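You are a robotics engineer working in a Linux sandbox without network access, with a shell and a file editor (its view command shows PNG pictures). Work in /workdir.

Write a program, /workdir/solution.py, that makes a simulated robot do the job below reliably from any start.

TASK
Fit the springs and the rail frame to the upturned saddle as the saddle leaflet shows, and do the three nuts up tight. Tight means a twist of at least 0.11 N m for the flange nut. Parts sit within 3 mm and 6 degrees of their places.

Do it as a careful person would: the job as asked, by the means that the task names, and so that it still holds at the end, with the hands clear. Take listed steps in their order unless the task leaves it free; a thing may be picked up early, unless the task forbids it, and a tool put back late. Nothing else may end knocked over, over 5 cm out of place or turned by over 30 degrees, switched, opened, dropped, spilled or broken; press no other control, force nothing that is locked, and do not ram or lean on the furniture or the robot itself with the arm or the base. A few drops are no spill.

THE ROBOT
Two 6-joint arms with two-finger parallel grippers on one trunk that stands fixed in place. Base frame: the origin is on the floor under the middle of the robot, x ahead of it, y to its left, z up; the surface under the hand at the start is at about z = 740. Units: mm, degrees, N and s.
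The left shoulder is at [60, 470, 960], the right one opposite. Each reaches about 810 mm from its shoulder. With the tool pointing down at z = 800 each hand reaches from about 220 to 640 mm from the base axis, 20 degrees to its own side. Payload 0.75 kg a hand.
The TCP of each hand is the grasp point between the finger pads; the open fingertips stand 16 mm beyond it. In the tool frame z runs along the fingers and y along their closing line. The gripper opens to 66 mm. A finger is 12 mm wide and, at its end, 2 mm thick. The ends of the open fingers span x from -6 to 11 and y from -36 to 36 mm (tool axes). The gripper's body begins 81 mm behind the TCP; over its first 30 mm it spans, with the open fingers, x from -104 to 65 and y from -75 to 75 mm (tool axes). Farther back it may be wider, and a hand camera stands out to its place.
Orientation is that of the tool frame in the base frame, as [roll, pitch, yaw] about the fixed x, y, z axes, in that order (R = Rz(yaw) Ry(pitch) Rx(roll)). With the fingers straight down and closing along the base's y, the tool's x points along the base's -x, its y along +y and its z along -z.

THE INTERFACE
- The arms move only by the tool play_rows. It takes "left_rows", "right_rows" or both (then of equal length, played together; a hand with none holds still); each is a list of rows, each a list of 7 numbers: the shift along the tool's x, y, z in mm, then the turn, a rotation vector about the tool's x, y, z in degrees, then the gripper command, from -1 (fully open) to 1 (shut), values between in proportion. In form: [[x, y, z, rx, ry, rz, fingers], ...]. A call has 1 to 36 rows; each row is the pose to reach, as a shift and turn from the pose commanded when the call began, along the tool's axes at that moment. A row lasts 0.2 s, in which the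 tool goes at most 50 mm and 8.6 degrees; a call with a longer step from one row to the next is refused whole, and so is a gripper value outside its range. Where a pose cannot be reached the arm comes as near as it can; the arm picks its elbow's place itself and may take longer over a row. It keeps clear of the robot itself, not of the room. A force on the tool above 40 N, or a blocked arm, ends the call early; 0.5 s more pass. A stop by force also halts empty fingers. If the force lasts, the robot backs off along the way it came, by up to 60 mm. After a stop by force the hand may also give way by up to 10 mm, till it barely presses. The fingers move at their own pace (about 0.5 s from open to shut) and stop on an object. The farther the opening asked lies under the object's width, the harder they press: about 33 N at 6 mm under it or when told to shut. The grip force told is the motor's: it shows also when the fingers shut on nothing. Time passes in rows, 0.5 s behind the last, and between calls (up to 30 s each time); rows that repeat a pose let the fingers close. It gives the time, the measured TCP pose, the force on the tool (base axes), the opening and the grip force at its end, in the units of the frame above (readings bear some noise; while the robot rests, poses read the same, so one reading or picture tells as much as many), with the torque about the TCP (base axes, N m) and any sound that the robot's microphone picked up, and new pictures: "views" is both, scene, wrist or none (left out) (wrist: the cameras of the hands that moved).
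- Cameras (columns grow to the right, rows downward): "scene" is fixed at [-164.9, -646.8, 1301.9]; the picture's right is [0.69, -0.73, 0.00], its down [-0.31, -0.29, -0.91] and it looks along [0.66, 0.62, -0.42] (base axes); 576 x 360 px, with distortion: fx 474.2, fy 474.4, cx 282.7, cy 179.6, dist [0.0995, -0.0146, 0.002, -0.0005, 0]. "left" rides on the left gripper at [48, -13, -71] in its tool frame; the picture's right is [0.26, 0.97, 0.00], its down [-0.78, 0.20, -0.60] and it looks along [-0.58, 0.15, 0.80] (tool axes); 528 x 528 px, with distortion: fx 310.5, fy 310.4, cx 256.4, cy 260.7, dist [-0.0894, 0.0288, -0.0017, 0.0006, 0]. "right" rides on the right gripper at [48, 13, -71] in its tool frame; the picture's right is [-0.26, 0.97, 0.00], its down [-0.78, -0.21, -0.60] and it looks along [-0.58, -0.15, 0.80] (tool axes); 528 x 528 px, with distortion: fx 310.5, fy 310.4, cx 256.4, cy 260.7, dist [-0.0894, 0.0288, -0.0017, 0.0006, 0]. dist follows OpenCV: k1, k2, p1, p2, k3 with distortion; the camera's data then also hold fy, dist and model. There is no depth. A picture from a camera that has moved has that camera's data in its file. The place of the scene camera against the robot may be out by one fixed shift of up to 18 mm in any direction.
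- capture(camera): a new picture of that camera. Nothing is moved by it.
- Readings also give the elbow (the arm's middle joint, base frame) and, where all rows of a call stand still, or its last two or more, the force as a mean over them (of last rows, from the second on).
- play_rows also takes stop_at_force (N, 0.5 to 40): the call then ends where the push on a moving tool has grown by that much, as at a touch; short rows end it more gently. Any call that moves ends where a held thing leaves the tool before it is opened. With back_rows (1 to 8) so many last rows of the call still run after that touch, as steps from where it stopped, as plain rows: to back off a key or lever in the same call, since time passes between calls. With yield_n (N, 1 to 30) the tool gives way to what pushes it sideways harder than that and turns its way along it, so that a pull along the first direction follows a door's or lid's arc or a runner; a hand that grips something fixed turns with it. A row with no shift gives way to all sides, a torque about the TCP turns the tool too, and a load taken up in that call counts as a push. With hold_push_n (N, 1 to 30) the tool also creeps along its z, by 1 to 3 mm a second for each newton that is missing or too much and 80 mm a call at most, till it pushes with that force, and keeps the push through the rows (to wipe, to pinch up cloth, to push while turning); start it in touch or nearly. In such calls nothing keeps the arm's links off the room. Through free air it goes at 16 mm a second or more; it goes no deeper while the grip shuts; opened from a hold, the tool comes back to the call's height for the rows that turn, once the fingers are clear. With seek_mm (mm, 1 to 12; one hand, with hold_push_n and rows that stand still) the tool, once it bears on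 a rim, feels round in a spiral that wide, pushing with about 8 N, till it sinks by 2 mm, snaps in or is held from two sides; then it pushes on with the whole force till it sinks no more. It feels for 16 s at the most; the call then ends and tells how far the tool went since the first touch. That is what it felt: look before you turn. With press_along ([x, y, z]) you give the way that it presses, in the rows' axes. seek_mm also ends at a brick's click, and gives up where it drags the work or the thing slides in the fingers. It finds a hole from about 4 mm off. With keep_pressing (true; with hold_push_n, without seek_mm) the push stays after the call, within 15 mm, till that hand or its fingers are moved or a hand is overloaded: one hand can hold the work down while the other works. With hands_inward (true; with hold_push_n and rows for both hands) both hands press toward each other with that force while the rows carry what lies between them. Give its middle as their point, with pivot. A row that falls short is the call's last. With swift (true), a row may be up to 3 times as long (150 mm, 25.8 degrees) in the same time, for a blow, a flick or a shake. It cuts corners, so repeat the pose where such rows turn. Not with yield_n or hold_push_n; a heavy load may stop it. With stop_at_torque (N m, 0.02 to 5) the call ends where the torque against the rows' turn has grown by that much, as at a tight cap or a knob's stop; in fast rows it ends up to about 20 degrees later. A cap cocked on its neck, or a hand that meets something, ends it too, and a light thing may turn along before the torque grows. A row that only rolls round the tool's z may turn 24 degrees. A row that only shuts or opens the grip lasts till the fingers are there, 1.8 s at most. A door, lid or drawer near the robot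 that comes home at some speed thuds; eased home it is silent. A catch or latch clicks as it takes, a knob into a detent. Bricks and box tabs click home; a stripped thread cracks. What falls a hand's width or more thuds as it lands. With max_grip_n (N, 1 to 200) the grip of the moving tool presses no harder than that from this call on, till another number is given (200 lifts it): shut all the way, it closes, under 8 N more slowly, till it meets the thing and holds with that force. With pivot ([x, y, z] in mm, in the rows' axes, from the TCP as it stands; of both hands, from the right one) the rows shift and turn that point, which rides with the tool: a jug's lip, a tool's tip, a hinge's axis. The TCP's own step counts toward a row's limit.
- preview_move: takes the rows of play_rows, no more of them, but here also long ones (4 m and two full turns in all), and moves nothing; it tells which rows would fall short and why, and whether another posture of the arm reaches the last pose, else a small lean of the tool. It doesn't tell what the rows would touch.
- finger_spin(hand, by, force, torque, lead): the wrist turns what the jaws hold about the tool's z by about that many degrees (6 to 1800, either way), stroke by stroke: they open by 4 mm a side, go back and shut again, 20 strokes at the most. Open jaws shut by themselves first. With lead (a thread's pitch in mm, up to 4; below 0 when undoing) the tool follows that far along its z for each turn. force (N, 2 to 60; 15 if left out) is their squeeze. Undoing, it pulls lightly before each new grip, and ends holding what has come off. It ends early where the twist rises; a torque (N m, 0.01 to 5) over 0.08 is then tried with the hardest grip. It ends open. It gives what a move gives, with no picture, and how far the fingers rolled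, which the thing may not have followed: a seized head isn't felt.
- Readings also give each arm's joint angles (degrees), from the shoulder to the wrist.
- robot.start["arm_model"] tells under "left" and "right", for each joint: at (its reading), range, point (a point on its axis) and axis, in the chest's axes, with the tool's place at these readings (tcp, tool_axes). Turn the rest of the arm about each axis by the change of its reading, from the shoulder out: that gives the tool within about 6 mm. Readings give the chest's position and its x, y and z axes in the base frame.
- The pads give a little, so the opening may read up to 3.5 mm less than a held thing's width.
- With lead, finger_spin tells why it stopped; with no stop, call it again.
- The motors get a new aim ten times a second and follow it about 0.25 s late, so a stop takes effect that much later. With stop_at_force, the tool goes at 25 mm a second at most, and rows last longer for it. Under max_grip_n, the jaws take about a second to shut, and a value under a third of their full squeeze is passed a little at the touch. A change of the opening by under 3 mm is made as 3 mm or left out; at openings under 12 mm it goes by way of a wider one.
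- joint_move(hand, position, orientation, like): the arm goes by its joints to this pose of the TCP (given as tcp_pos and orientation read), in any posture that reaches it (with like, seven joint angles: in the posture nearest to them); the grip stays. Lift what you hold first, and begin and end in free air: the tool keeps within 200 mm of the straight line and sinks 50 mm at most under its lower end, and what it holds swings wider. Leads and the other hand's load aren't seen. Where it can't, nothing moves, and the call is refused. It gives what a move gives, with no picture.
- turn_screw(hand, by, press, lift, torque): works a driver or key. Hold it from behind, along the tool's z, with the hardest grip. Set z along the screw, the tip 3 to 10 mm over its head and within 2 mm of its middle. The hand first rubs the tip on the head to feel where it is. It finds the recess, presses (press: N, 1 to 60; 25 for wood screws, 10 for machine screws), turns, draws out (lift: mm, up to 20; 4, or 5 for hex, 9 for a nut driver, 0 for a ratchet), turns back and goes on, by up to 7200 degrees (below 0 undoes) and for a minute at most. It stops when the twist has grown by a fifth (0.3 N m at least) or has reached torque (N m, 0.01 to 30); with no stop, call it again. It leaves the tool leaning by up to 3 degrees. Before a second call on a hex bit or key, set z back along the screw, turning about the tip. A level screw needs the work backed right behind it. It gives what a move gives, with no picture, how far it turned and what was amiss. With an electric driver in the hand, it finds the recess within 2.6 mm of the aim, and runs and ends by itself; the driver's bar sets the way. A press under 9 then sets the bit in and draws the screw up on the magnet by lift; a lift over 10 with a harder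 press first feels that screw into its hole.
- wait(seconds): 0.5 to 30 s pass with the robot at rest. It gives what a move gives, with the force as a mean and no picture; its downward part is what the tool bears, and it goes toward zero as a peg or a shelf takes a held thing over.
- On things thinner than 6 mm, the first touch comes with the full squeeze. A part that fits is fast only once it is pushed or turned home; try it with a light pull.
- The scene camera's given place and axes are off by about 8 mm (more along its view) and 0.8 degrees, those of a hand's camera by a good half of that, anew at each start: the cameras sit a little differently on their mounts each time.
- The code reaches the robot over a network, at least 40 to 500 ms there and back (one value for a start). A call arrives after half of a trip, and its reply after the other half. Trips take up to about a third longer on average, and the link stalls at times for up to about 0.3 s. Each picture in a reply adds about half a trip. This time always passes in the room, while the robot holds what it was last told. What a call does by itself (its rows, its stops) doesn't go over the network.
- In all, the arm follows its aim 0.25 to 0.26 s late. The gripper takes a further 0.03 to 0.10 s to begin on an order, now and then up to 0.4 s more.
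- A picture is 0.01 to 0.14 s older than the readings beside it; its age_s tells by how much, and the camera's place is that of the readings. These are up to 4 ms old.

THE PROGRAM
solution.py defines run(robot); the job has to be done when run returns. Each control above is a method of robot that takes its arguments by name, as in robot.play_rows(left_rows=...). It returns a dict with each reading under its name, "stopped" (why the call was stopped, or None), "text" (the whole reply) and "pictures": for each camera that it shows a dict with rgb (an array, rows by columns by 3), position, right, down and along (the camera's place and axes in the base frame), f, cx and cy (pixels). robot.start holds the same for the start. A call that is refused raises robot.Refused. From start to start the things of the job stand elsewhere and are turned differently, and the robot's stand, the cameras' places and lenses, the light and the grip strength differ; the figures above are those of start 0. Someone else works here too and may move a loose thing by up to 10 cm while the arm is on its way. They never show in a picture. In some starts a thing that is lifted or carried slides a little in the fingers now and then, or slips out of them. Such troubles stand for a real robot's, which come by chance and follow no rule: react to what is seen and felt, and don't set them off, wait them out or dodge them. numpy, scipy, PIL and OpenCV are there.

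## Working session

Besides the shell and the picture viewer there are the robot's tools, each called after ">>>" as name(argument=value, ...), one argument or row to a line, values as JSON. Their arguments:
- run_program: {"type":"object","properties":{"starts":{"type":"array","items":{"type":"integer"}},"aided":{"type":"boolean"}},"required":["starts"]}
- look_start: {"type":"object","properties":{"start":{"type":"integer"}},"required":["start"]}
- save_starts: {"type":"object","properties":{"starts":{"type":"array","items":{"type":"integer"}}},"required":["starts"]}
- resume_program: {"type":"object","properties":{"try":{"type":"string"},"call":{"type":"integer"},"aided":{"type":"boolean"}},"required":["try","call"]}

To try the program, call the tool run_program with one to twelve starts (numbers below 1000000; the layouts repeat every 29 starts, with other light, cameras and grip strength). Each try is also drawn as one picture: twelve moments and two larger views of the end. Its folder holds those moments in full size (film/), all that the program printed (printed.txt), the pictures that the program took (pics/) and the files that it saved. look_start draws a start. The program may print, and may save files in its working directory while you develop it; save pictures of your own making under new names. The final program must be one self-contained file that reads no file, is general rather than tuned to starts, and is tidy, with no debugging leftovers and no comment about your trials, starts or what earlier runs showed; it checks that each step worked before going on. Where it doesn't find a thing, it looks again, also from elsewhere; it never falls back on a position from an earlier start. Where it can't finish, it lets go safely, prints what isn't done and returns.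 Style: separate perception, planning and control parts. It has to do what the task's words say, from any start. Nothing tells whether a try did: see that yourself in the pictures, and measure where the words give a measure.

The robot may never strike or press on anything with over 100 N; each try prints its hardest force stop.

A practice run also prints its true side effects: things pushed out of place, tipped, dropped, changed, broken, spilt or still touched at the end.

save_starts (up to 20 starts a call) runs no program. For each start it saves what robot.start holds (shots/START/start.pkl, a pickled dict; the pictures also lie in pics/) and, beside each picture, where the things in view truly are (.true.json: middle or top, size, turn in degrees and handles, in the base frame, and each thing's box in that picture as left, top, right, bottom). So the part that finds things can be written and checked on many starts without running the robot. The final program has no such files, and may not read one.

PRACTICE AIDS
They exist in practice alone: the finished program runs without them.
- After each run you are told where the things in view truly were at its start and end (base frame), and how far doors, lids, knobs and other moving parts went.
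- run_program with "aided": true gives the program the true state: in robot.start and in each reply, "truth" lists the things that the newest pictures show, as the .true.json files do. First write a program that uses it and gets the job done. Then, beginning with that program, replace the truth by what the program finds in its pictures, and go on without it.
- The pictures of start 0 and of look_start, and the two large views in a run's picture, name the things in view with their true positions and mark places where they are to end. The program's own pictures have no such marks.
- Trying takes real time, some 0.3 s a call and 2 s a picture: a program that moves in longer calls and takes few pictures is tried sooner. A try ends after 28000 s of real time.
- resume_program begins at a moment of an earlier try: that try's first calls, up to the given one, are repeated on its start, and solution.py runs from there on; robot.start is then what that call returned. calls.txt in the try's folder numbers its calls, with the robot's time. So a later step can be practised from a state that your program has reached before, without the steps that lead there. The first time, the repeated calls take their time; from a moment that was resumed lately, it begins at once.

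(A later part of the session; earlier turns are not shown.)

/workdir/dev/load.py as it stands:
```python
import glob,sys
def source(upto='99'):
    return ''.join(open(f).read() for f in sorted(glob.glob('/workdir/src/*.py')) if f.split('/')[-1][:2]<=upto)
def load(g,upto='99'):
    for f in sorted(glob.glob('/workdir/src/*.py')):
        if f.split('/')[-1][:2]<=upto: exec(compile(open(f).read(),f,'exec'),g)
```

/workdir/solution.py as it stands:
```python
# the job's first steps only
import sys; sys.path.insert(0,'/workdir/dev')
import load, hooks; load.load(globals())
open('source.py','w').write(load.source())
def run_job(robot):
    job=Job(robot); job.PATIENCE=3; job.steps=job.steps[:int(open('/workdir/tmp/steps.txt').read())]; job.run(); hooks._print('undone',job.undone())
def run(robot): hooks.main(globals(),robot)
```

View /workdir/tmp/b.png

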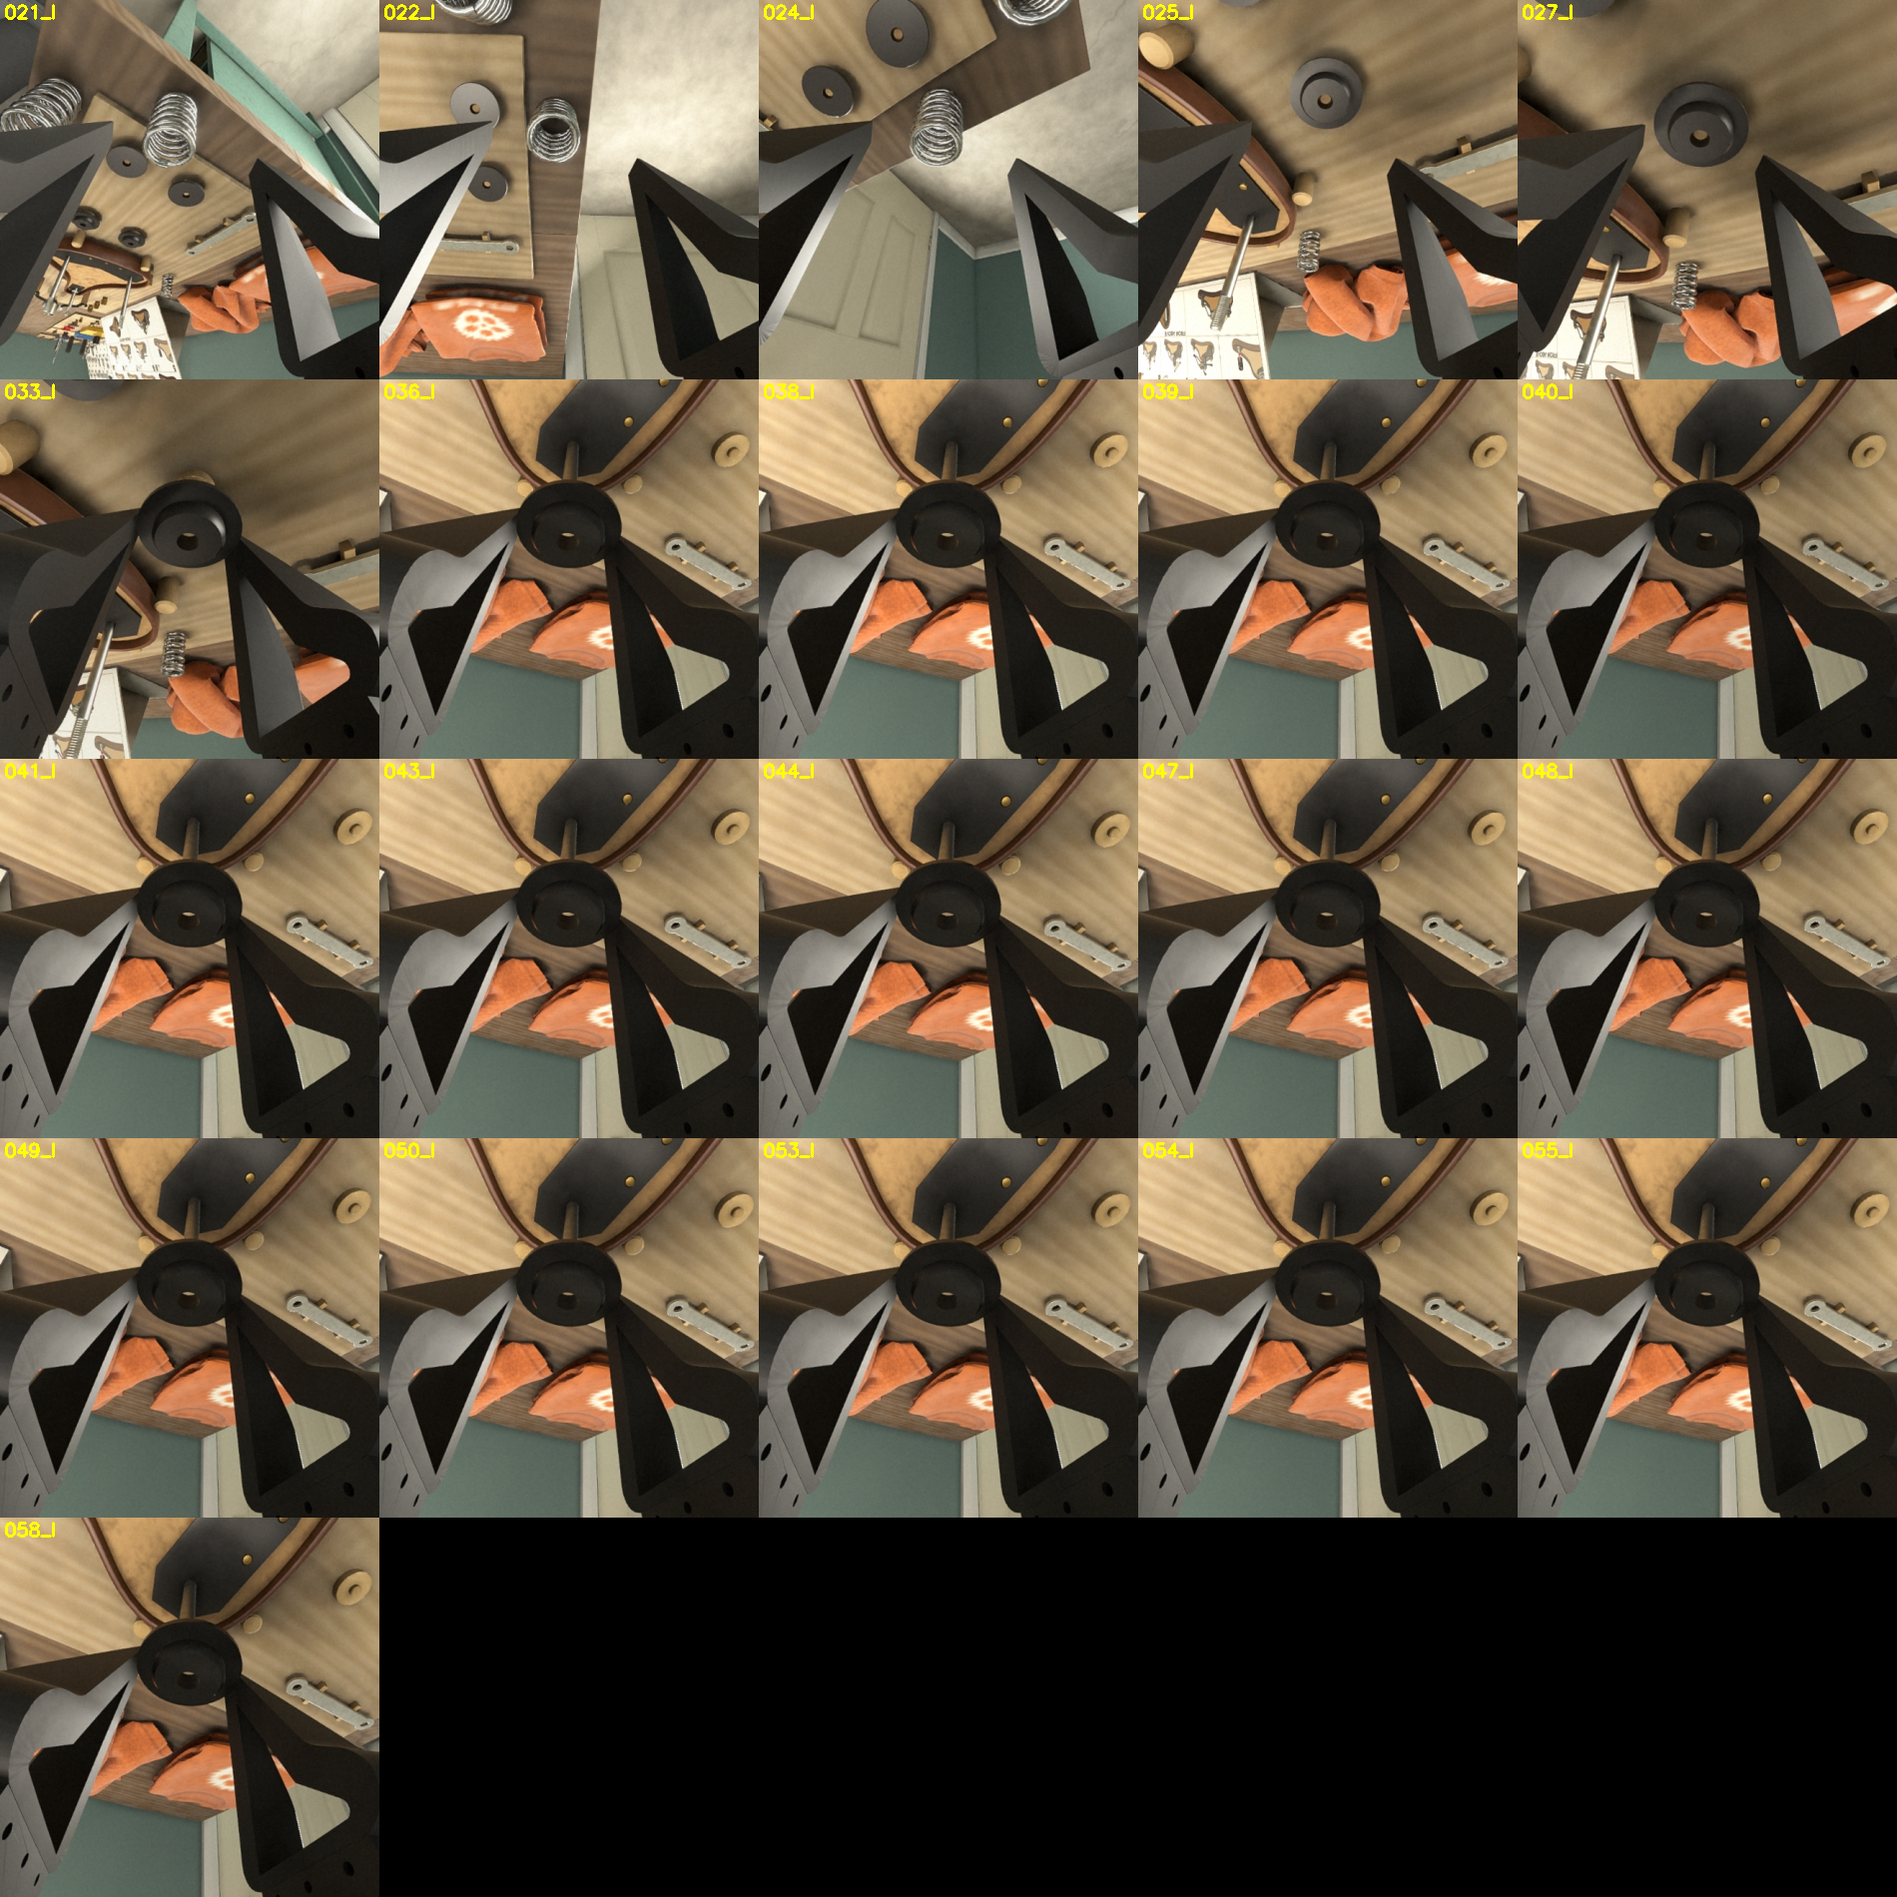

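>>> run_program(
  starts=[276],
)

```text
start 276: the program ran to its end; ended at 275 s after 108 calls; force stops 1, the hardest at 40 N; side effects: none; picture: runs/049_start276/film.png
truly, at the start (base frame, mm): spring cup middle [385.0, 200.0, 761.0], turned -90.0 degrees; spring cup middle [385.0, 340.0, 757.0], turned -90.0 degrees; large coil spring middle [305.0, 354.0, 770.0], turned -154.0 degrees; spring cup middle [460.0, 200.0, 761.0], turned -90.0 degrees; spring cup middle [460.0, 340.0, 757.0], turned -90.0 degrees; large coil spring middle [396.0, 407.0, 770.0], turned 119.0 degrees; small nose spring middle [593.0, 99.0, 769.0], turned -2.0 degrees; rail frame middle [440.0, -241.0, 782.0], turned -90.0 degrees; cross brace middle [550.0, 295.0, 760.0], turned -90.0 degrees; flange nut middle [555.0, -167.0, 762.0], turned -90.0 degrees; flange nut middle [555.0, -229.0, 762.0], turned -90.0 degrees; flange nut middle [555.0, -291.0, 762.0], turned -90.0 degrees; saddle top middle [455.0, 15.0, 805.0], turned -90.0 degrees; saddle board middle [480.0, 10.0, 764.0], turned -90.0 degrees
truly, at the end (base frame, mm): spring cup middle [399.0, 190.0, 761.0], turned -94.0 degrees; spring cup middle [388.0, 340.0, 757.0], turned -90.0 degrees; large coil spring middle [305.0, 354.0, 770.0], turned -154.0 degrees; spring cup middle [462.0, 200.0, 761.0], turned -90.0 degrees; spring cup middle [518.0, 319.0, 753.0], turned 141.0 degrees; large coil spring middle [396.0, 407.0, 770.0], turned 119.0 degrees; small nose spring middle [595.0, 98.0, 769.0], turned -3.0 degrees; rail frame middle [441.0, -241.0, 782.0], turned -90.0 degrees; cross brace middle [553.0, 294.0, 760.0], turned -90.0 degrees; flange nut middle [556.0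, -168.0, 762.0], turned -90.0 degrees; flange nut middle [556.0, -230.0, 762.0], turned -90.0 degrees; flange nut middle [555.0, -292.0, 762.0], turned -90.0 degrees; cage nut middle [590.0, -515.0, 761.0], turned -90.0 degrees; cage nut middle [590.0, -580.0, 761.0], turned -90.0 degrees; saddle top middle [457.0, 14.0, 805.0], turned -90.0 degrees; dust shield middle [655.0, -515.0, 759.0], turned -90.0 degrees
c56 Setback: the lower spring cup does not go onto its stud.
c64 Setback: the lower spring cup is not where it was.
c104 Setback: the lower spring cup is not held rightly.
undone ['the lower spring cup on the far stud is not fitted', 'the lower spring cup on the near stud is not fitted']
real time 323
```

```bash
cd /workdir && cp old/solution_048.py solution.py && grep -v "fit(_find_in_hand)" runs/049_start276/trace.txt | cut -c1-175 | head -235
```

```text
STEP fit lower spring cup on the far stud c0 t0 rt1
JOB survey c0 t0 rt1
  jump r c1 t2 rt2 tip [300.8 -378.3 989.3] err [1.0 1.7 -0.8 -0.1 0.7 0.0]
  jump l c2 t3 rt3 tip [397.1 97.8 995.0] err [-2.2 1.9 4.0 -0.1 -0.1 0.2]
  see#3 left share 0.85 n 639 d [-0.1 -0.1 -0.0 -0.1 0.0 0.0] |u| 1.4 sd [0.60 0.39 0.38] saddle [-0.1 -0.4 0.1]
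  l c4 t7 rt7 tip [-151.8 161.6 203.2] err [1.7 -1.3 -0.5 0.1 0.1 0.0] q [-49 -65 80 1 78 -4] F [5 -5 0] tw 0.01 op 66.0
  see#4 left share 0.82 n 683 d [4.3 4.9 -0.7 0.1 -0.1 0.0] |u| 2.9 sd [0.43 0.42 0.34] saddle [-0.0 -0.5 0.1]
  l c5 t10 rt10 tip [14.1 165.3 199.2] err [-1.4 2.3 0.1 0.1 0.1 -0.1] q [-35 -43 45 1 86 -4] F [-2 2 -1] tw -0.04 op 66.0
  see#5 left share 0.85 n 340 d [-0.4 -1.7 -0.2 -0.1 0.1 0.0] |u| 1.0 sd [0.61 0.51 0.24] saddle [0.0 -0.4 0.1]
  l c6 t13 rt12 tip [25.3 322.6 202.8] err [0.8 0.8 -1.0 0.2 0.2 0.1] q [-18 -53 61 1 85 -4] F [-6 2 -3] tw -0.04 op 66.0
  see#6 left share 0.99 n 114 d [-0.2 -0.9 -0.7 -0.1 0.1 -0.1] |u| 0.9 sd [0.99 0.76 0.47] saddle [0.0 -0.4 0.1]
  l c7 t17 rt15 tip [-164.2 344.0 201.4] err [0.0 -1.6 -2.6 0.1 0.1 -0.1] q [-25 -87 107 1 72 -6] F [6 -2 -0] tw 0.02 op 66.0
  see#7 left share 0.88 n 139 d [0.1 0.4 -0.2 -0.1 0.1 -0.1] |u| 0.7 sd [1.17 0.79 1.33] saddle [0.0 -0.4 0.1]
  jump r c8 t19 rt17 tip [382.6 -54.9 987.7] err [-1.3 -1.9 4.1 0.5 -0.2 -0.2]
  see#9 right share 0.83 n 633 d [0.0 0.1 -0.0 0.0 -0.0 0.0] |u| 0.8 sd [0.47 0.43 0.35] saddle [0.1 -0.2 0.1]
  r c10 t23 rt21 tip [-150.2 -104.4 206.5] err [-0.1 -3.3 -0.5 -0.2 0.1 -0.0] q [54 -53 59 1 88 -1] F [-5 -8 -4] tw 0.04 op 66.0
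  see#10 right share 0.77 n 660 d [0.5 -0.8 -0.1 -0.1 -0.1 0.0] |u| 0.6 sd [0.44 0.46 0.41] saddle [0.1 -0.1 0.1]
  r c11 t26 rt24 tip [2.8 -106.0 184.1] err [-1.3 -0.6 -3.0 -0.1 0.1 0.1] q [41 -41 44 1 77 -1] F [-1 0 -2] tw 0.04 op 66.0
  see#11 right share 0.80 n 342 d [0.1 0.8 -0.4 0.1 -0.0 -0.0] |u| 0.6 sd [0.47 0.41 0.41] saddle [0.1 -0.0 0.1]
  r c12 t29 rt26 tip [23.8 -261.9 207.6] err [-0.1 -0.0 0.6 -0.0 0.1 -0.2] q [26 -45 46 1 93 -1] F [9 4 2] tw 0.01 op 66.0
  see#12 right share 0.82 n 222 d [0.4 -1.0 -0.2 -0.1 -0.1 -0.1] |u| 0.9 sd [0.70 0.81 0.34] saddle [0.1 0.0 0.1]
  r c13 t32 rt29 tip [-144.8 -324.4 205.3] err [0.3 -0.5 -1.8 -0.1 0.0 -0.1] q [29 -80 98 1 77 -1] F [1 -0 -1] tw -0.02 op 66.0
  see#13 right share 0.89 n 175 d [-0.0 -0.5 0.2 -0.1 -0.0 0.0] |u| 0.3 sd [1.00 0.72 1.13] saddle [0.1 0.0 0.1]
  SIGHTED lower spring cup far 2 l[-95 190 12]t0:0.93 u[-95 330 8]t0:0.81 u[-20 330 8]t0:0.80 l[-20 190 12]t0:0.85 u[-224 -334 7]t1:0.26
  FOUND lower spring cup [-95.4 189.5 8.0] [0 0 -0]
  FOUND upper spring cup [-95.4 329.7 4.0] [-0 0 0]
  r c14 t37 rt33 tip [-175.8 -390.8 240.8] err [0.6 0.6 -0.6 -0.0 0.3 0.4] q [19 -96 107 1 78 18] F [3 1 0] tw 0.02 op 66.0
PLAN lower spring cup left cost 1.0+1.5 pitch 15->15 yaw -105->15 from [-95.4 189.5 8.0] to [35.0 80.1 28.0]
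  l c15 t41 rt36 tip [-94.0 189.3 61.9] err [0.9 -0.3 0.8 0.0 -0.3 -0.0] q [-34 -54 95 -19 43 86] F [5 -2 0] tw -0.09 op 66.0
  see#15 left share 0.78 n 592 d [2.7 -1.1 -1.2 -0.2 0.2 -0.2] |u| 1.7 sd [0.18 0.10 0.22] saddle [-0.0 -0.1 0.1]
    fit(pin_down) #15 share 0.78 n 119 d [0.0 -0.0 0.1 -0.5 0.2 -0.0] at [-95.4 189.5 8.1] tilt [0.2 0.5]
    fit(_resight) #15 share 0.76 n 119 d [-0.0 0.0 0.0 0.0 0.0 0.0] at [-95.4 189.6 8.0] tilt [0.0 0.0]
  l c16 t44 rt39 tip [-95.8 189.7 23.8] err [-0.5 0.2 1.7 -0.1 -0.2 -0.2] q [-35 -50 97 -21 38 89] F [-0 -1 -2] tw -0.00 op 54.1
  see#16 left share 0.78 n 440 d [0.3 -0.3 0.1 -0.0 -0.0 -0.0] |u| 0.7 sd [0.13 0.09 0.18] saddle [-0.0 0.0 0.1]
    fit(pin_down) #16 share 0.78 n 120 d [-0.0 0.0 0.1 -0.3 0.1 -0.0] at [-95.4 189.6 8.1] tilt [0.1 0.3]
    fit(_resight) #16 share 0.26 n 106 d [-2.3 -0.6 0.0 0.0 0.0 0.0] at [-98.5 183.4 0.0] tilt [0.0 0.0]
    fit(_resight) #16 share 0.77 n 120 d [0.0 0.0 0.0 0.0 0.0 0.0] at [-95.4 189.6 8.0] tilt [0.0 0.0]
  l c17 t46 rt43 tip [-94.3 188.7 8.4] err [1.0 -0.8 2.5 -0.3 -0.1 0.0] q [-35 -47 97 -22 36 90] F [-5 2 1] tw 0.03 op 54.1
  l c18 t48 rt48 tip [-94.2 188.8 8.3] err [1.1 -0.7 2.4 -0.2 -0.1 0.3] q [-35 -48 97 -22 36 90] F [-2 2 0] tw -0.02 op 53.8
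  l c19 t49 rt55 tip [-94.1 188.8 8.3] err [1.3 -0.8 2.4 -0.1 -0.1 0.4] q [-35 -47 97 -22 36 89] F [-3 2 4] tw -0.03 op 54.3
  set_opening 0 c20 t51 rt60 -> 39.6 gf 32.9
  l c21 t53 rt63 tip [-95.7 189.1 38.1] err [-0.8 0.3 -0.3 -0.0 0.0 0.0] q [-35 -52 97 -20 40 87] F [-4 2 -1] tw 0.01 op 39.6
  see#21 left share 0.73 n 273 d [-2.0 0.3 0.1 0.1 0.4 0.2] |u| 2.5 sd [0.27 0.43 0.38] saddle [0.1 0.0 0.0]
    IN HAND hold [1.1 0.0 2.2 0.1 0.1 0.1]
  l c22 t59 rt68 tip [35.5 80.2 131.5] err [-0.8 0.2 0.5 0.0 0.2 0.1] q [-45 -32 40 14 72 -61] F [-10 10 -3] tw -0.01 op 39.6
  _thread [84.2]
  _align [88.7, 0.7]
  l c23 t61 rt71 tip [35.7 79.4 117.5] err [-0.5 -0.1 0.5 -0.3 -0.1 0.1] q [-45 -31 41 14 69 -62] F [-2 1 -0] tw -0.01 op 39.6
  see#23 left share 0.78 n 174 d [-1.8 -0.8 0.9 -0.3 -0.1 -0.1] |u| 1.5 sd [0.67 0.41 0.44] saddle [0.2 -0.2 0.0]
    IN HAND False hold [1.1 0.0 2.2 0.1 0.1 0.1] miss [1.7 1.4 -90.1 0.5 0.1 -0.1]
  l c24 t62 rt73 tip [35.0 79.4 118.9] err [-1.3 0.2 -0.1 -0.0 0.4 -0.1] q [-45 -31 41 15 69 -62] F [-9 8 -2] tw -0.01 op 39.6
  see#24 left share 0.80 n 173 d [-0.2 -0.3 0.2 -0.0 -0.0 -0.0] |u| 0.7 sd [0.56 0.33 0.35] saddle [0.2 -0.3 -0.0]
    IN HAND True hold [1.1 0.0 2.2 0.1 0.1 0.1] miss [0.8 0.7 -90.8 0.4 0.4 -0.0]
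  l c25 t64 rt75 tip [35.9 78.3 120.8] err [-0.6 -0.6 1.3 -0.2 0.2 0.0] q [-45 -31 41 15 69 -62] F [-4 6 -0] tw 0.02 op 39.6
  see#25 left share 0.80 n 176 d [-0.1 -0.1 0.1 0.0 -0.0 -0.0] |u| 0.5 sd [0.49 0.28 0.33] saddle [0.2 -0.3 -0.0]
    IN HAND False hold [1.1 0.0 2.2 0.1 0.1 0.1] miss [-0.2 1.6 -92.5 0.6 0.7 -0.0]
  l c26 t65 rt77 tip [37.0 78.9 118.9] err [0.2 0.1 -2.2 0.1 -0.1 -0.0] q [-45 -31 41 15 69 -62] F [10 -12 1] tw 0.03 op 39.6
  see#26 left share 0.78 n 173 d [-0.1 0.0 0.0 -0.0 0.0 0.0] |u| 0.5 sd [0.45 0.26 0.34] saddle [0.2 -0.4 -0.1]
    IN HAND False hold [1.1 0.0 2.2 0.1 0.1 0.1] miss [-1.2 0.8 -90.6 0.4 1.0 -0.0]
  _dip [15.4]
  l c27 t68 rt83 tip [36.8 78.7 113.2] err [1.5 -1.9 9.7 -0.8 -0.8 -0.0] q [-45 -31 41 15 69 -62] F [-1 1 6] tw 0.03 op 39.6
  see#27 left share 0.80 n 170 d [0.0 -0.1 0.3 -0.0 -0.0 -0.0] |u| 0.6 sd [0.47 0.30 0.33] saddle [0.1 -0.5 -0.1]
    IN HAND True hold [1.1 0.0 2.2 0.1 0.1 0.1] miss [-1.1 0.9 -85.2 0.1 0.8 -0.1]
  l c28 t70 rt85 tip [36.3 79.6 113.7] err [-0.5 0.9 -6.8 0.2 0.0 -0.0] q [-45 -31 41 15 69 -62] F [14 -13 -1] tw 0.01 op 39.6
  _align [88.7, 0.7]
  l c29 t72 rt88 tip [37.6 79.4 115.8] err [0.2 0.2 -1.1 0.1 0.0 -0.0] q [-45 -30 39 15 70 -61] F [7 -6 1] tw -0.01 op 39.6
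  see#29 left share 0.79 n 170 d [-0.2 -0.0 0.4 0.0 0.0 0.0] |u| 0.7 sd [0.45 0.29 0.37] saddle [0.1 -0.5 -0.1]
    IN HAND False hold [1.1 0.0 2.2 0.1 0.1 0.1] miss [-1.6 0.1 -87.8 -0.1 -0.0 0.0]
  _dip [12.6]
  l c30 t74 rt93 tip [37.0 79.8 113.6] err [1.0 -1.0 10.2 -0.6 -0.6 -0.0] q [-45 -30 39 15 70 -61] F [-12 11 2] tw 0.01 op 39.6
  see#30 left share 0.80 n 170 d [-0.1 -0.2 -0.1 -0.0 -0.0 -0.0] |u| 0.6 sd [0.44 0.29 0.32] saddle [-0.0 -0.5 -0.2]
    IN HAND True hold [1.1 0.0 2.2 0.1 0.1 0.1] miss [-1.3 -0.0 -85.2 -0.3 -0.3 0.0]
  l c31 t76 rt96 tip [37.2 79.5 118.0] err [0.3 -0.1 -2.5 0.1 -0.1 -0.2] q [-45 -30 39 15 71 -61] F [9 -8 -0] tw -0.03 op 39.6
  _align [88.7, 0.7]
  l c32 t78 rt99 tip [33.7 79.5 113.8] err [-1.5 0.8 -3.1 0.3 0.3 0.0] q [-45 -30 40 15 70 -61] F [-1 0 -2] tw -0.01 op 39.6
  see#32 left share 0.80 n 170 d [0.1 -0.1 0.3 -0.0 -0.0 -0.0] |u| 0.4 sd [0.42 0.28 0.34] saddle [-0.0 -0.5 -0.2]
    IN HAND True hold [1.1 0.0 2.2 0.1 0.1 0.1] miss [1.8 0.1 -85.8 -0.3 -0.2 0.0]
  l c33 t79 rt101 tip [36.1 77.4 120.0] err [0.8 -1.2 3.1 -0.1 -0.3 -0.2] q [-45 -30 39 15 70 -61] F [7 -8 2] tw 0.00 op 39.6
  see#33 left share 0.80 n 174 d [-0.2 0.1 -0.1 0.0 0.0 0.0] |u| 0.5 sd [0.40 0.26 0.33] saddle [-0.0 -0.6 -0.2]
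    IN HAND False hold [1.1 0.0 2.2 0.1 0.1 0.1] miss [-0.3 1.9 -91.7 0.1 0.2 0.2]
  l c34 t81 rt103 tip [35.7 77.7 119.9] err [0.1 -0.4 -0.0 -0.1 0.0 0.0] q [-45 -30 39 15 71 -61] F [2 -1 -1] tw -0.01 op 39.6
  see#34 left share 0.81 n 174 d [0.1 -0.0 0.1 -0.0 -0.0 0.0] |u| 0.4 sd [0.37 0.24 0.31] saddle [-0.0 -0.6 -0.2]
    IN HAND True hold [1.1 0.0 2.2 0.1 0.1 0.1] miss [-0.1 1.7 -91.6 0.0 0.1 0.1]
  _dip [16.4]
  l c35 t84 rt109 tip [36.0 78.1 113.0] err [2.0 -1.4 9.6 -0.7 -0.7 0.0] q [-45 -30 39 15 71 -61] F [-9 9 3] tw -0.00 op 39.6
  see#35 left share 0.79 n 169 d [-0.1 -0.1 0.2 0.0 -0.0 -0.0] |u| 0.6 sd [0.40 0.29 0.31] saddle [0.0 -0.4 -0.2]
    IN HAND True hold [1.1 0.0 2.2 0.1 0.1 0.1] miss [-0.2 1.6 -85.0 -0.4 -0.3 0.1]
  l c36 t86 rt111 tip [36.1 77.9 119.0] err [0.2 -0.2 -1.4 0.1 0.0 0.0] q [-45 -30 38 15 72 -61] F [8 -7 0] tw -0.04 op 39.6
  _align [88.7, 0.7]
  l c37 t87 rt113 tip [34.8 79.5 114.6] err [-1.8 -0.6 -2.3 -0.0 0.3 -0.0] q [-45 -30 40 14 70 -61] F [-5 5 -3] tw 0.00 op 39.6
  see#37 left share 0.79 n 170 d [0.1 0.1 -0.1 0.0 -0.0 0.0] |u| 0.4 sd [0.39 0.28 0.34] saddle [-0.0 -0.4 -0.2]
    IN HAND True hold [1.1 0.0 2.2 0.1 0.1 0.1] miss [0.8 -0.0 -86.1 -0.0 -0.3 -0.0]
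  l c38 t89 rt115 tip [36.5 80.7 115.6] err [-0.0 0.7 -1.4 0.0 0.2 -0.1] q [-44 -30 40 14 70 -61] F [-1 2 -2] tw -0.02 op 39.6
  see#38 left share 0.79 n 169 d [-0.0 -0.2 0.1 -0.0 -0.0 -0.0] |u| 0.6 sd [0.36 0.26 0.31] saddle [-0.0 -0.4 -0.2]
    IN HAND True hold [1.1 0.0 2.2 0.1 0.1 0.1] miss [-0.8 -0.9 -87.3 0.0 -0.2 0.1]
  _dip [12.1]
  l c39 t91 rt120 tip [37.2 79.6 112.9] err [2.0 -2.1 9.4 -0.9 -0.9 -0.0] q [-44 -30 40 14 70 -61] F [-1 1 3] tw 0.03 op 39.6
  see#39 left share 0.80 n 169 d [-0.0 0.2 0.2 0.0 -0.0 0.0] |u| 0.7 sd [0.38 0.28 0.31] saddle [-0.0 -0.5 -0.2]
    IN HAND True hold [1.1 0.0 2.2 0.1 0.1 0.1] miss [-1.6 -0.2 -84.8 0.1 -0.1 0.1]
  l c40 t93 rt123 tip [38.1 77.8 121.2] err [0.9 -1.9 0.8 -0.3 -0.0 -0.0] q [-44 -30 38 14 71 -61] F [11 -9 1] tw -0.03 op 39.6
  _align [88.7, 0.7]
  l c41 t95 rt125 tip [38.0 79.3 118.1] err [2.0 1.5 1.2 -0.1 -0.1 -0.1] q [-44 -30 39 14 70 -61] F [-0 1 -0] tw 0.00 op 39.6
  see#41 left share 0.79 n 172 d [-0.0 -0.4 -0.0 -0.1 -0.0 -0.0] |u| 0.6 sd [0.37 0.27 0.36] saddle [-0.1 -0.5 -0.2]
    IN HAND True hold [1.1 0.0 2.2 0.1 0.1 0.1] miss [-2.4 0.7 -89.8 0.2 0.1 0.1]
  l c42 t96 rt127 tip [35.9 78.9 117.6] err [-0.2 1.0 0.1 0.4 -0.0 0.1] q [-45 -30 39 14 71 -61] F [-6 6 -2] tw -0.02 op 39.6
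  see#42 left share 0.81 n 171 d [0.0 0.1 0.1 -0.0 0.0 0.0] |u| 0.4 sd [0.34 0.25 0.31] saddle [-0.1 -0.5 -0.2]
    IN HAND False hold [1.1 0.0 2.2 0.1 0.1 0.1] miss [-0.3 0.5 -89.4 0.1 -0.5 -0.1]
  l c43 t98 rt129 tip [37.0 76.6 120.4] err [0.9 -1.1 2.7 -0.3 -0.1 -0.0] q [-44 -30 39 14 71 -61] F [7 -5 1] tw 0.02 op 39.6
  see#43 left share 0.80 n 172 d [-0.2 0.0 -0.1 0.0 0.0 -0.0] |u| 0.4 sd [0.34 0.24 0.32] saddle [-0.1 -0.5 -0.2]
    IN HAND True hold [1.1 0.0 2.2 0.1 0.1 0.1] miss [-1.3 2.9 -92.0 0.7 -0.3 -0.1]
  l c44 t99 rt131 tip [35.7 77.7 120.8] err [-0.6 0.3 0.6 0.0 0.1 0.1] q [-44 -30 39 14 71 -61] F [-10 9 -3] tw -0.01 op 39.6
  see#44 left share 0.82 n 174 d [0.1 -0.0 0.2 -0.0 -0.0 -0.0] |u| 0.5 sd [0.33 0.23 0.31] saddle [-0.1 -0.5 -0.2]
    IN HAND False hold [1.1 0.0 2.2 0.1 0.1 0.1] miss [-0.3 1.8 -92.7 0.5 -0.6 -0.2]
  l c45 t101 rt133 tip [35.9 79.0 115.3] err [-0.1 1.2 -1.7 0.1 0.2 0.1] q [-45 -30 40 14 70 -61] F [8 -8 -1] tw -0.03 op 39.6
  see#45 left share 0.80 n 172 d [-0.1 0.0 -0.1 -0.0 0.0 0.0] |u| 0.3 sd [0.33 0.23 0.31] saddle [-0.1 -0.5 -0.2]
    IN HAND False hold [1.1 0.0 2.2 0.1 0.1 0.1] miss [-0.1 0.4 -86.9 -0.1 -0.2 -0.1]
  l c46 t102 rt135 tip [35.9 78.8 115.3] err [0.2 0.7 0.2 0.2 -0.0 0.1] q [-45 -30 39 14 70 -61] F [1 -1 -0] tw 0.02 op 39.6
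  see#46 left share 0.80 n 172 d [0.1 -0.1 0.2 -0.0 -0.0 -0.0] |u| 0.6 sd [0.31 0.22 0.29] saddle [-0.1 -0.5 -0.2]
    IN HAND False hold [1.1 0.0 2.2 0.1 0.1 0.1] miss [-0.5 0.8 -87.2 0.0 -0.2 -0.1]
  _dip [12.0]
  l c47 t105 rt140 tip [36.8 78.1 112.8] err [2.0 -1.8 9.4 -0.8 -0.9 0.1] q [-45 -30 39 15 70 -61] F [10 -10 8] tw -0.01 op 39.6
  see#47 left share 0.79 n 170 d [-0.1 0.2 0.2 0.0 0.0 -0.0] |u| 0.7 sd [0.34 0.26 0.31] saddle [-0.0 -0.5 -0.2]
    IN HAND True hold [1.1 0.0 2.2 0.1 0.1 0.1] miss [-1.0 1.1 -84.7 -0.1 -0.1 -0.2]
  l c48 t107 rt143 tip [36.6 77.9 121.2] err [-0.1 -0.5 0.8 0.0 0.0 0.3] q [-45 -30 38 14 72 -61] F [-9 10 -2] tw 0.04 op 39.6
  _align [88.7, 0.7]
  l c49 t108 rt145 tip [35.3 78.6 113.8] err [-0.2 -1.1 -3.2 0.2 0.2 0.1] q [-45 -30 39 15 70 -61] F [-6 7 -4] tw 0.02 op 39.6
  see#49 left share 0.79 n 168 d [0.1 -0.2 0.1 -0.0 -0.0 -0.0] |u| 0.3 sd [0.34 0.26 0.32] saddle [-0.1 -0.5 -0.2]
    IN HAND False hold [1.1 0.0 2.2 0.1 0.1 0.1] miss [0.3 1.0 -85.6 -0.2 -0.2 -0.1]
  l c50 t110 rt147 tip [35.8 78.2 116.3] err [0.3 -1.4 -0.7 -0.0 -0.1 0.1] q [-45 -30 40 15 70 -61] F [7 -8 -2] tw 0.00 op 39.6
  see#50 left share 0.81 n 171 d [-0.1 -0.1 0.1 -0.0 0.0 -0.0] |u| 0.4 sd [0.32 0.24 0.31] saddle [-0.1 -0.5 -0.2]
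    IN HAND True hold [1.1 0.0 2.2 0.1 0.1 0.1] miss [-0.1 1.4 -88.0 0.0 0.0 -0.1]
  l c51 t112 rt149 tip [35.7 79.8 116.0] err [0.2 0.1 -0.3 -0.1 -0.1 -0.1] q [-45 -30 40 15 70 -61] F [10 -9 -0] tw 0.03 op 39.6
  see#51 left share 0.79 n 171 d [-0.1 -0.0 0.0 -0.0 -0.0 0.0] |u| 0.3 sd [0.31 0.23 0.31] saddle [-0.1 -0.4 -0.2]
    IN HAND True hold [1.1 0.0 2.2 0.1 0.1 0.1] miss [-0.0 -0.3 -87.7 -0.4 0.1 -0.0]
  _dip [12.5]
  l c52 t114 rt154 tip [35.7 79.5 113.1] err [1.3 -1.6 9.6 -0.8 -0.9 -0.1] q [-45 -30 40 15 70 -61] F [-0 -0 4] tw -0.02 op 39.6
  see#52 left share 0.80 n 169 d [-0.0 -0.1 0.1 -0.0 -0.0 0.0] |u| 0.2 sd [0.33 0.26 0.30] saddle [-0.2 -0.4 -0.3]
    IN HAND True hold [1.1 0.0 2.2 0.1 0.1 0.1] miss [-0.0 0.0 -84.9 -0.4 0.0 -0.0]
  l c53 t116 rt157 tip [35.1 80.1 119.7] err [-0.6 0.7 -0.7 -0.1 -0.1 0.2] q [-45 -31 40 15 71 -61] F [9 -8 -1] tw -0.01 op 39.6
  _align [88.7, 0.7]
  l c54 t118 rt158 tip [37.0 77.7 119.0] err [-0.2 -0.3 2.0 -0.3 -0.2 -0.2] q [-45 -30 39 14 70 -61] F [7 -8 2] tw 0.00 op 39.6
  see#54 left share 0.82 n 172 d [-0.0 0.2 0.2 0.0 -0.0 0.0] |u| 0.4 sd [0.33 0.25 0.34] saddle [-0.1 -0.5 -0.3]
    IN HAND False hold [1.1 0.0 2.2 0.1 0.1 0.1] miss [-1.3 1.6 -90.8 0.3 0.2 0.2]
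  _dip [15.6]
  l c55 t121 rt164 tip [37.2 77.8 113.0] err [1.9 -1.7 9.6 -0.7 -0.8 0.0] q [-45 -30 39 14 70 -61] F [1 -2 3] tw 0.01 op 39.6
  see#55 left share 0.81 n 167 d [-0.1 -0.2 0.0 -0.0 0.0 -0.0] |u| 0.5 sd [0.34 0.28 0.31] saddle [-0.1 -0.4 -0.3]
    IN HAND False hold [1.1 0.0 2.2 0.1 0.1 0.1] miss [-1.5 1.9 -84.7 -0.0 -0.1 0.2]
  l c56 t122 rt166 tip [36.6 77.2 119.6] err [-0.5 -0.6 -0.9 0.1 0.0 0.1] q [-45 -30 38 14 71 -61] F [4 -3 -1] tw -0.01 op 39.6
SAY c56 t122 rt166 Setback: the lower spring cup does not go onto its stud.
JOB recover c56 t122 rt166
  l c57 t124 rt168 tip [36.1 77.4 140.3] err [-0.6 0.2 0.1 -0.1 -0.2 0.1] q [-45 -31 36 14 74 -60] F [3 -4 -0] tw -0.02 op 39.6
  l c58 t131 rt174 tip [-93.6 187.4 48.0] err [1.8 -2.1 0.3 0.1 -0.4 -0.1] q [-35 -53 96 -19 41 86] F [-1 -1 -0] tw 0.01 op 39.6
  _align [9.0, 4.0]
  l c59 t133 rt177 tip [-95.3 188.7 18.2] err [0.1 -0.4 0.9 0.1 -0.3 -0.3] q [-35 -49 97 -21 37 89] F [-0 0 -2] tw 0.06 op 39.6
  see#59 left share 0.82 n 238 d [-1.5 0.9 -0.5 0.2 0.3 0.1] |u| 1.1 sd [0.40 0.88 0.51] saddle [0.0 -0.4 -0.2]
    IN HAND False hold [1.1 0.0 2.2 0.1 0.1 0.1] miss [1.4 -0.6 -9.4 -0.3 -0.0 0.2]
  _lower [1.0]
  l c60 t135 rt182 tip [-94.2 187.4 13.5] err [1.1 -1.5 5.1 -0.5 -0.4 0.0] q [-35 -48 97 -23 36 90] F [-4 2 5] tw 0.04 op 39.6
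  see#60 left share 0.82 n 242 d [-0.1 0.2 0.2 -0.0 -0.0 0.0] |u| 0.9 sd [0.38 0.82 0.47] saddle [0.2 0.0 0.0]
    IN HAND False hold [1.1 0.0 2.2 0.1 0.1 0.1] miss [-1.1 1.4 -5.3 0.5 0.4 -0.0]
  l c61 t137 rt187 tip [-92.5 185.9 12.5] err [2.8 -2.8 8.1 -0.9 -0.6 0.3] q [-35 -48 96 -23 35 91] F [-3 2 9] tw 0.13 op 39.6
  see#61 left share 0.80 n 250 d [-0.2 0.4 0.1 0.0 -0.0 -0.0] |u| 0.8 sd [0.36 0.77 0.44] saddle [0.3 0.6 0.1]
    IN HAND False hold [1.1 0.0 2.2 0.1 0.1 0.1] miss [-2.8 2.7 -4.2 0.9 0.6 -0.3]
  _let_go []
  l c62 t139 rt191 tip [-92.4 186.4 12.7] err [0.2 0.1 0.2 -0.2 -0.1 -0.3] q [-34 -48 96 -23 35 91] F [5 -4 -2] tw -0.07 op 39.6
  set_opening 54 c63 t140 rt193 -> 53.6 gf 0.0
  l c64 t142 rt195 tip [-93.4 187.3 55.9] err [-1.3 1.2 -2.0 0.0 0.2 -0.1] q [-34 -54 96 -20 41 87] F [-2 1 -2] tw -0.04 op 53.6
  see#64 left share 0.65 n 519 d [-0.1 0.3 -0.2 0.0 -0.1 0.0] |u| 1.0 sd [0.20 0.16 0.24] saddle [0.3 0.3 0.1]
    fit(pin_down) #64 share 0.25 n 118 d [2.9 2.1 -0.1 0.4 0.0 -0.0] at [-89.6 188.9 12.1] tilt [-0.6 0.5]
    fit(_resight) #64 share 0.25 n 110 d [0.2 -2.8 0.0 0.0 0.0 0.0] at [-90.0 179.7 0.0] tilt [-0.0 -0.0]
SAY c64 t142 rt195 Setback: the lower spring cup is not where it was.
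JOB recover c64 t142 rt195
  l c65 t145 rt197 tip [-95.4 189.8 132.0] err [-2.0 2.4 -3.2 0.1 0.3 -0.3] q [-34 -62 93 -17 53 82] F [2 -2 -3] tw -0.06 op 53.6
STEP fit lower spring cup on the far stud c65 t145 rt197
JOB inspect c65 t145 rt197
  l c66 t149 rt200 tip [19.2 95.0 100.9] err [1.4 -0.2 -0.6 -0.0 0.2 -0.1] q [-40 -32 44 0 70 2] F [8 -7 0] tw 0.00 op 65.5
  see#66 left share 0.79 n 264 d [0.1 1.1 -0.0 0.0 0.0 0.3] |u| 1.6 sd [0.32 0.34 0.31] saddle [0.5 0.1 0.1]
  ON SADDLE lower spring cup None
  l c67 t152 rt203 tip [2.2 78.3 119.4] err [-1.0 0.6 0.2 0.1 0.2 0.1] q [-44 -32 42 4 74 -47] F [2 -2 -0] tw 0.02 op 65.5
  see#67 left share 0.73 n 331 d [-0.1 -0.7 0.6 -0.1 -0.0 0.1] |u| 0.9 sd [0.30 0.31 0.26] saddle [0.5 0.0 0.1]
  ON SADDLE lower spring cup None
  l c68 t157 rt205 tip [-172.0 376.2 240.1] err [-0.9 -0.6 -1.4 -0.1 0.1 0.1] q [-19 -96 110 1 74 -18] F [-1 -1 -1] tw 0.00 op 65.5
  r c69 t162 rt209 tip [3.4 41.5 80.4] err [-0.4 -0.7 0.8 -0.0 0.2 0.0] q [51 -26 40 2 45 -2] F [-5 -6 -0] tw -0.03 op 66.0
  see#69 right share 0.74 n 363 d [-2.9 1.5 0.5 0.1 0.1 0.6] |u| 2.0 sd [0.33 0.30 0.21] saddle [0.3 -0.1 0.1]
  ON SADDLE lower spring cup None
  r c70 t165 rt212 tip [43.7 5.9 81.7] err [0.2 0.1 2.1 -0.1 -0.4 0.3] q [36 -16 26 39 63 -74] F [-14 -11 -0] tw -0.00 op 66.0
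  see#70 right share 0.75 n 372 d [-1.5 0.9 0.2 -0.0 -0.1 0.1] |u| 1.3 sd [0.39 0.32 0.26] saddle [0.3 -0.1 0.1]
  ON SADDLE lower spring cup None
JOB survey c70 t165 rt212
  r c71 t170 rt215 tip [-178.2 -393.2 240.0] err [-1.0 -0.1 -1.9 0.1 0.5 0.1] q [19 -96 108 1 79 18] F [-0 0 -3] tw 0.01 op 66.0
  l c72 t173 rt217 tip [-153.5 169.1 209.5] err [-1.5 2.8 -2.1 0.1 0.0 -0.1] q [-48 -66 81 1 78 2] F [-1 -1 -1] tw 0.03 op 65.5
  see#72 left share 0.72 n 905 d [-1.4 0.7 -0.2 0.1 0.1 0.3] |u| 1.9 sd [0.31 0.31 0.27] saddle [0.3 -0.3 0.1]
  l c73 t176 rt219 tip [16.4 168.2 207.4] err [-0.1 0.8 0.8 0.2 0.0 0.1] q [-34 -43 43 1 86 2] F [-3 2 -1] tw -0.03 op 65.5
  see#73 left share 0.82 n 372 d [-0.4 0.9 -0.0 0.1 0.1 0.2] |u| 1.0 sd [0.39 0.42 0.21] saddle [0.4 -0.3 0.1]
  l c74 t179 rt221 tip [24.9 324.6 208.2] err [0.7 0.1 -3.4 -0.1 0.1 -0.0] q [-17 -53 61 1 84 2] F [8 -3 1] tw 0.02 op 65.5
  see#74 left share 0.97 n 115 d [-0.9 0.1 -0.5 0.0 0.2 -0.0] |u| 0.7 sd [0.67 0.57 0.42] saddle [0.4 -0.3 0.1]
  l c75 t182 rt223 tip [-163.0 348.8 210.1] err [0.3 -1.0 -1.9 0.2 0.2 0.0] q [-24 -87 107 1 72 2] F [3 -1 -1] tw -0.00 op 65.5
  see#75 left share 0.78 n 349 d [-1.3 -0.1 -0.6 -0.1 0.1 0.1] |u| 1.1 sd [0.47 0.42 0.69] saddle [0.4 -0.4 0.1]
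  r c76 t186 rt226 tip [-150.9 -105.7 205.6] err [-1.4 -4.1 -1.3 -0.2 -0.1 0.1] q [54 -53 60 1 88 -2] F [-5 -8 -6] tw -0.02 op 66.0
  see#76 right share 0.73 n 735 d [-0.5 -0.5 0.1 -0.0 0.1 0.2] |u| 1.1 sd [0.48 0.45 0.38] saddle [0.3 -0.2 0.1]
  r c77 t189 rt229 tip [4.3 -105.2 186.8] err [-0.7 1.0 -0.2 -0.0 -0.1 -0.1] q [41 -41 43 1 77 -1] F [0 0 -2] tw -0.00 op 66.0
  see#77 right share 0.81 n 338 d [0.1 0.4 -0.2 0.1 -0.0 -0.1] |u| 0.6 sd [0.38 0.36 0.31] saddle [0.3 -0.2 0.1]
  r c78 t192 rt231 tip [22.0 -260.8 206.1] err [-2.2 1.7 -0.9 -0.1 0.3 0.1] q [26 -45 47 1 93 -2] F [-3 -1 -1] tw 0.00 op 66.0
  see#78 right share 0.84 n 214 d [0.1 -0.2 -0.3 -0.0 -0.0 -0.0] |u| 0.5 sd [0.51 0.66 0.31] saddle [0.2 -0.2 0.1]
  r c79 t195 rt233 tip [-144.3 -326.1 207.1] err [0.2 -1.2 0.0 -0.0 -0.0 -0.3] q [29 -80 98 1 77 -2] F [0 1 0] tw -0.02 op 66.0
  see#79 right share 0.88 n 177 d [-0.2 -0.1 0.4 -0.1 -0.0 0.1] |u| 0.5 sd [0.79 0.55 0.92] saddle [0.2 -0.2 0.1]
  r c80 t198 rt235 tip [-176.5 -391.4 239.9] err [0.5 1.1 -2.4 -0.0 0.3 0.1] q [19 -96 107 1 78 18] F [2 1 -1] tw -0.01 op 66.0
  l c81 t202 rt238 tip [-90.4 240.2 85.2] err [-0.5 1.5 0.9 0.1 0.1 0.2] q [-28 -62 102 -18 43 82] F [-2 2 -0] tw -0.10 op 65.5
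  see#81 left share 0.64 n 702 d [-0.9 0.5 -0.0 0.0 -0.0 -0.0] |u| 1.4 sd [0.25 0.29 0.36] saddle [0.2 -0.1 0.1]
  l c82 t205 rt241 tip [-108.0 202.2 95.1] err [0.4 1.4 -0.9 0.0 -0.0 0.2] q [-40 -56 89 1 59 2] F [0 0 -1] tw 0.02 op 65.5
  see#82 left share 0.68 n 632 d [-0.9 -0.4 -0.1 -0.1 0.0 0.1] |u| 2.1 sd [0.19 0.24 0.20] saddle [0.1 -0.5 0.1]
  l c83 t209 rt243 tip [-143.2 177.8 83.4] err [-0.5 0.7 -0.8 0.1 0.0 0.1] q [-53 -62 104 21 41 -80] F [-2 4 -2] tw -0.01 op 65.5
  see#83 left share 0.55 n 269 d [-0.2 -0.8 0.1 -0.2 0.1 0.1] |u| 1.1 sd [0.27 0.37 0.39] saddle [0.1 -0.4 0.1]
  SIGHTED lower spring cup far 2 u[-20 330 8]t0:0.79 u[-95 330 8]t0:0.74 l[-20 190 12]t0:0.77 l[-84 181 13]t19:0.51 l[-171 341 10]t7:0.40
  FOUND upper spring cup [-20.1 329.8 4.0] [-0 -0 -0]
  FOUND upper spring cup [-95.4 329.9 4.0] [-0 0 0]
PLAN upper spring cup left cost 1.3+2.9 pitch 40->72 yaw -15->-110 from [-20.1 329.8 4.0] to [22.6 285.1 41.7]
  l c84 t216 rt250 tip [-21.4 331.5 64.2] err [-1.4 0.7 -0.3 -0.1 0.1 -0.0] q [-18 -25 50 -1 103 -1] F [-4 1 -1] tw -0.06 op 65.5
  see#84 left share 0.81 n 257 d [-1.8 0.2 0.8 0.2 0.2 0.1] |u| 1.5 sd [0.32 0.51 0.35] saddle [0.1 -0.4 0.1]
    fit(pin_down) #84 share 0.87 n 78 d [-0.1 0.1 0.1 0.5 1.3 -0.0] at [-20.2 329.9 4.1] tilt [1.3 -0.5]
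    fit(_resight) #84 share 0.85 n 79 d [0.0 -0.0 0.0 0.0 0.0 0.0] at [-20.1 329.8 4.0] tilt [-0.0 0.0]
  l c85 t218 rt252 tip [-18.4 330.0 19.0] err [1.5 0.1 -0.4 0.2 -0.1 0.1] q [-17 -19 47 -1 99 -1] F [2 -0 -2] tw 0.06 op 53.6
  see#85 left share 0.65 n 152 d [-0.4 -0.1 -0.2 0.2 0.1 -0.0] |u| 0.9 sd [0.26 0.34 0.26] saddle [0.1 -0.4 0.1]
    fit(pin_down) #85 share 0.86 n 79 d [0.1 0.1 0.1 0.5 0.0 -0.0] at [-20.0 329.9 4.1] tilt [0.0 -0.5]
    fit(_resight) #85 share 0.85 n 79 d [-0.0 -0.0 0.0 0.0 0.0 0.0] at [-20.1 329.9 4.0] tilt [-0.0 0.0]
  l c86 t220 rt256 tip [-18.4 329.3 12.9] err [1.5 -0.6 3.5 0.0 -0.4 0.1] q [-18 -19 47 -1 98 -1] F [10 -2 3] tw 0.11 op 53.6
  l c87 t222 rt263 tip [-19.6 329.8 12.5] err [0.4 -0.1 3.1 0.2 -0.3 0.1] q [-18 -19 48 -1 98 -1] F [-0 -0 3] tw 0.11 op 53.6
  l c88 t224 rt268 tip [-19.0 329.4 12.5] err [1.0 -0.5 3.1 0.2 -0.3 0.0] q [-18 -19 47 -1 98 -1] F [12 -5 2] tw 0.04 op 53.6
  set_opening 0 c89 t225 rt272 -> 39.6 gf 32.9
  l c90 t227 rt276 tip [-19.3 327.1 42.7] err [-0.3 -0.6 -0.0 -0.1 -0.1 -0.1] q [-18 -23 48 -1 101 -1] F [-0 -0 -2] tw 0.03 op 39.6
  see#90 left share 0.69 n 115 d [0.4 -0.5 0.7 -0.0 -0.1 0.1] |u| 1.0 sd [0.34 0.45 0.52] saddle [0.1 -0.4 0.1]
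    IN HAND hold [-1.0 0.0 3.5 0.1 0.4 0.0]
  tip_out []
  l c91 t234 rt282 tip [26.0 295.0 68.0] err [0.0 1.1 -0.9 0.4 0.1 -0.4] q [1 -23 63 -61 92 136] F [-6 0 -0] tw -0.02 op 39.6
  l c92 t236 rt284 tip [25.3 294.1 40.7] err [-0.3 0.8 1.1 0.2 -0.2 -0.2] q [1 -19 62 -61 91 138] F [-10 -0 3] tw -0.00 op 39.6
```

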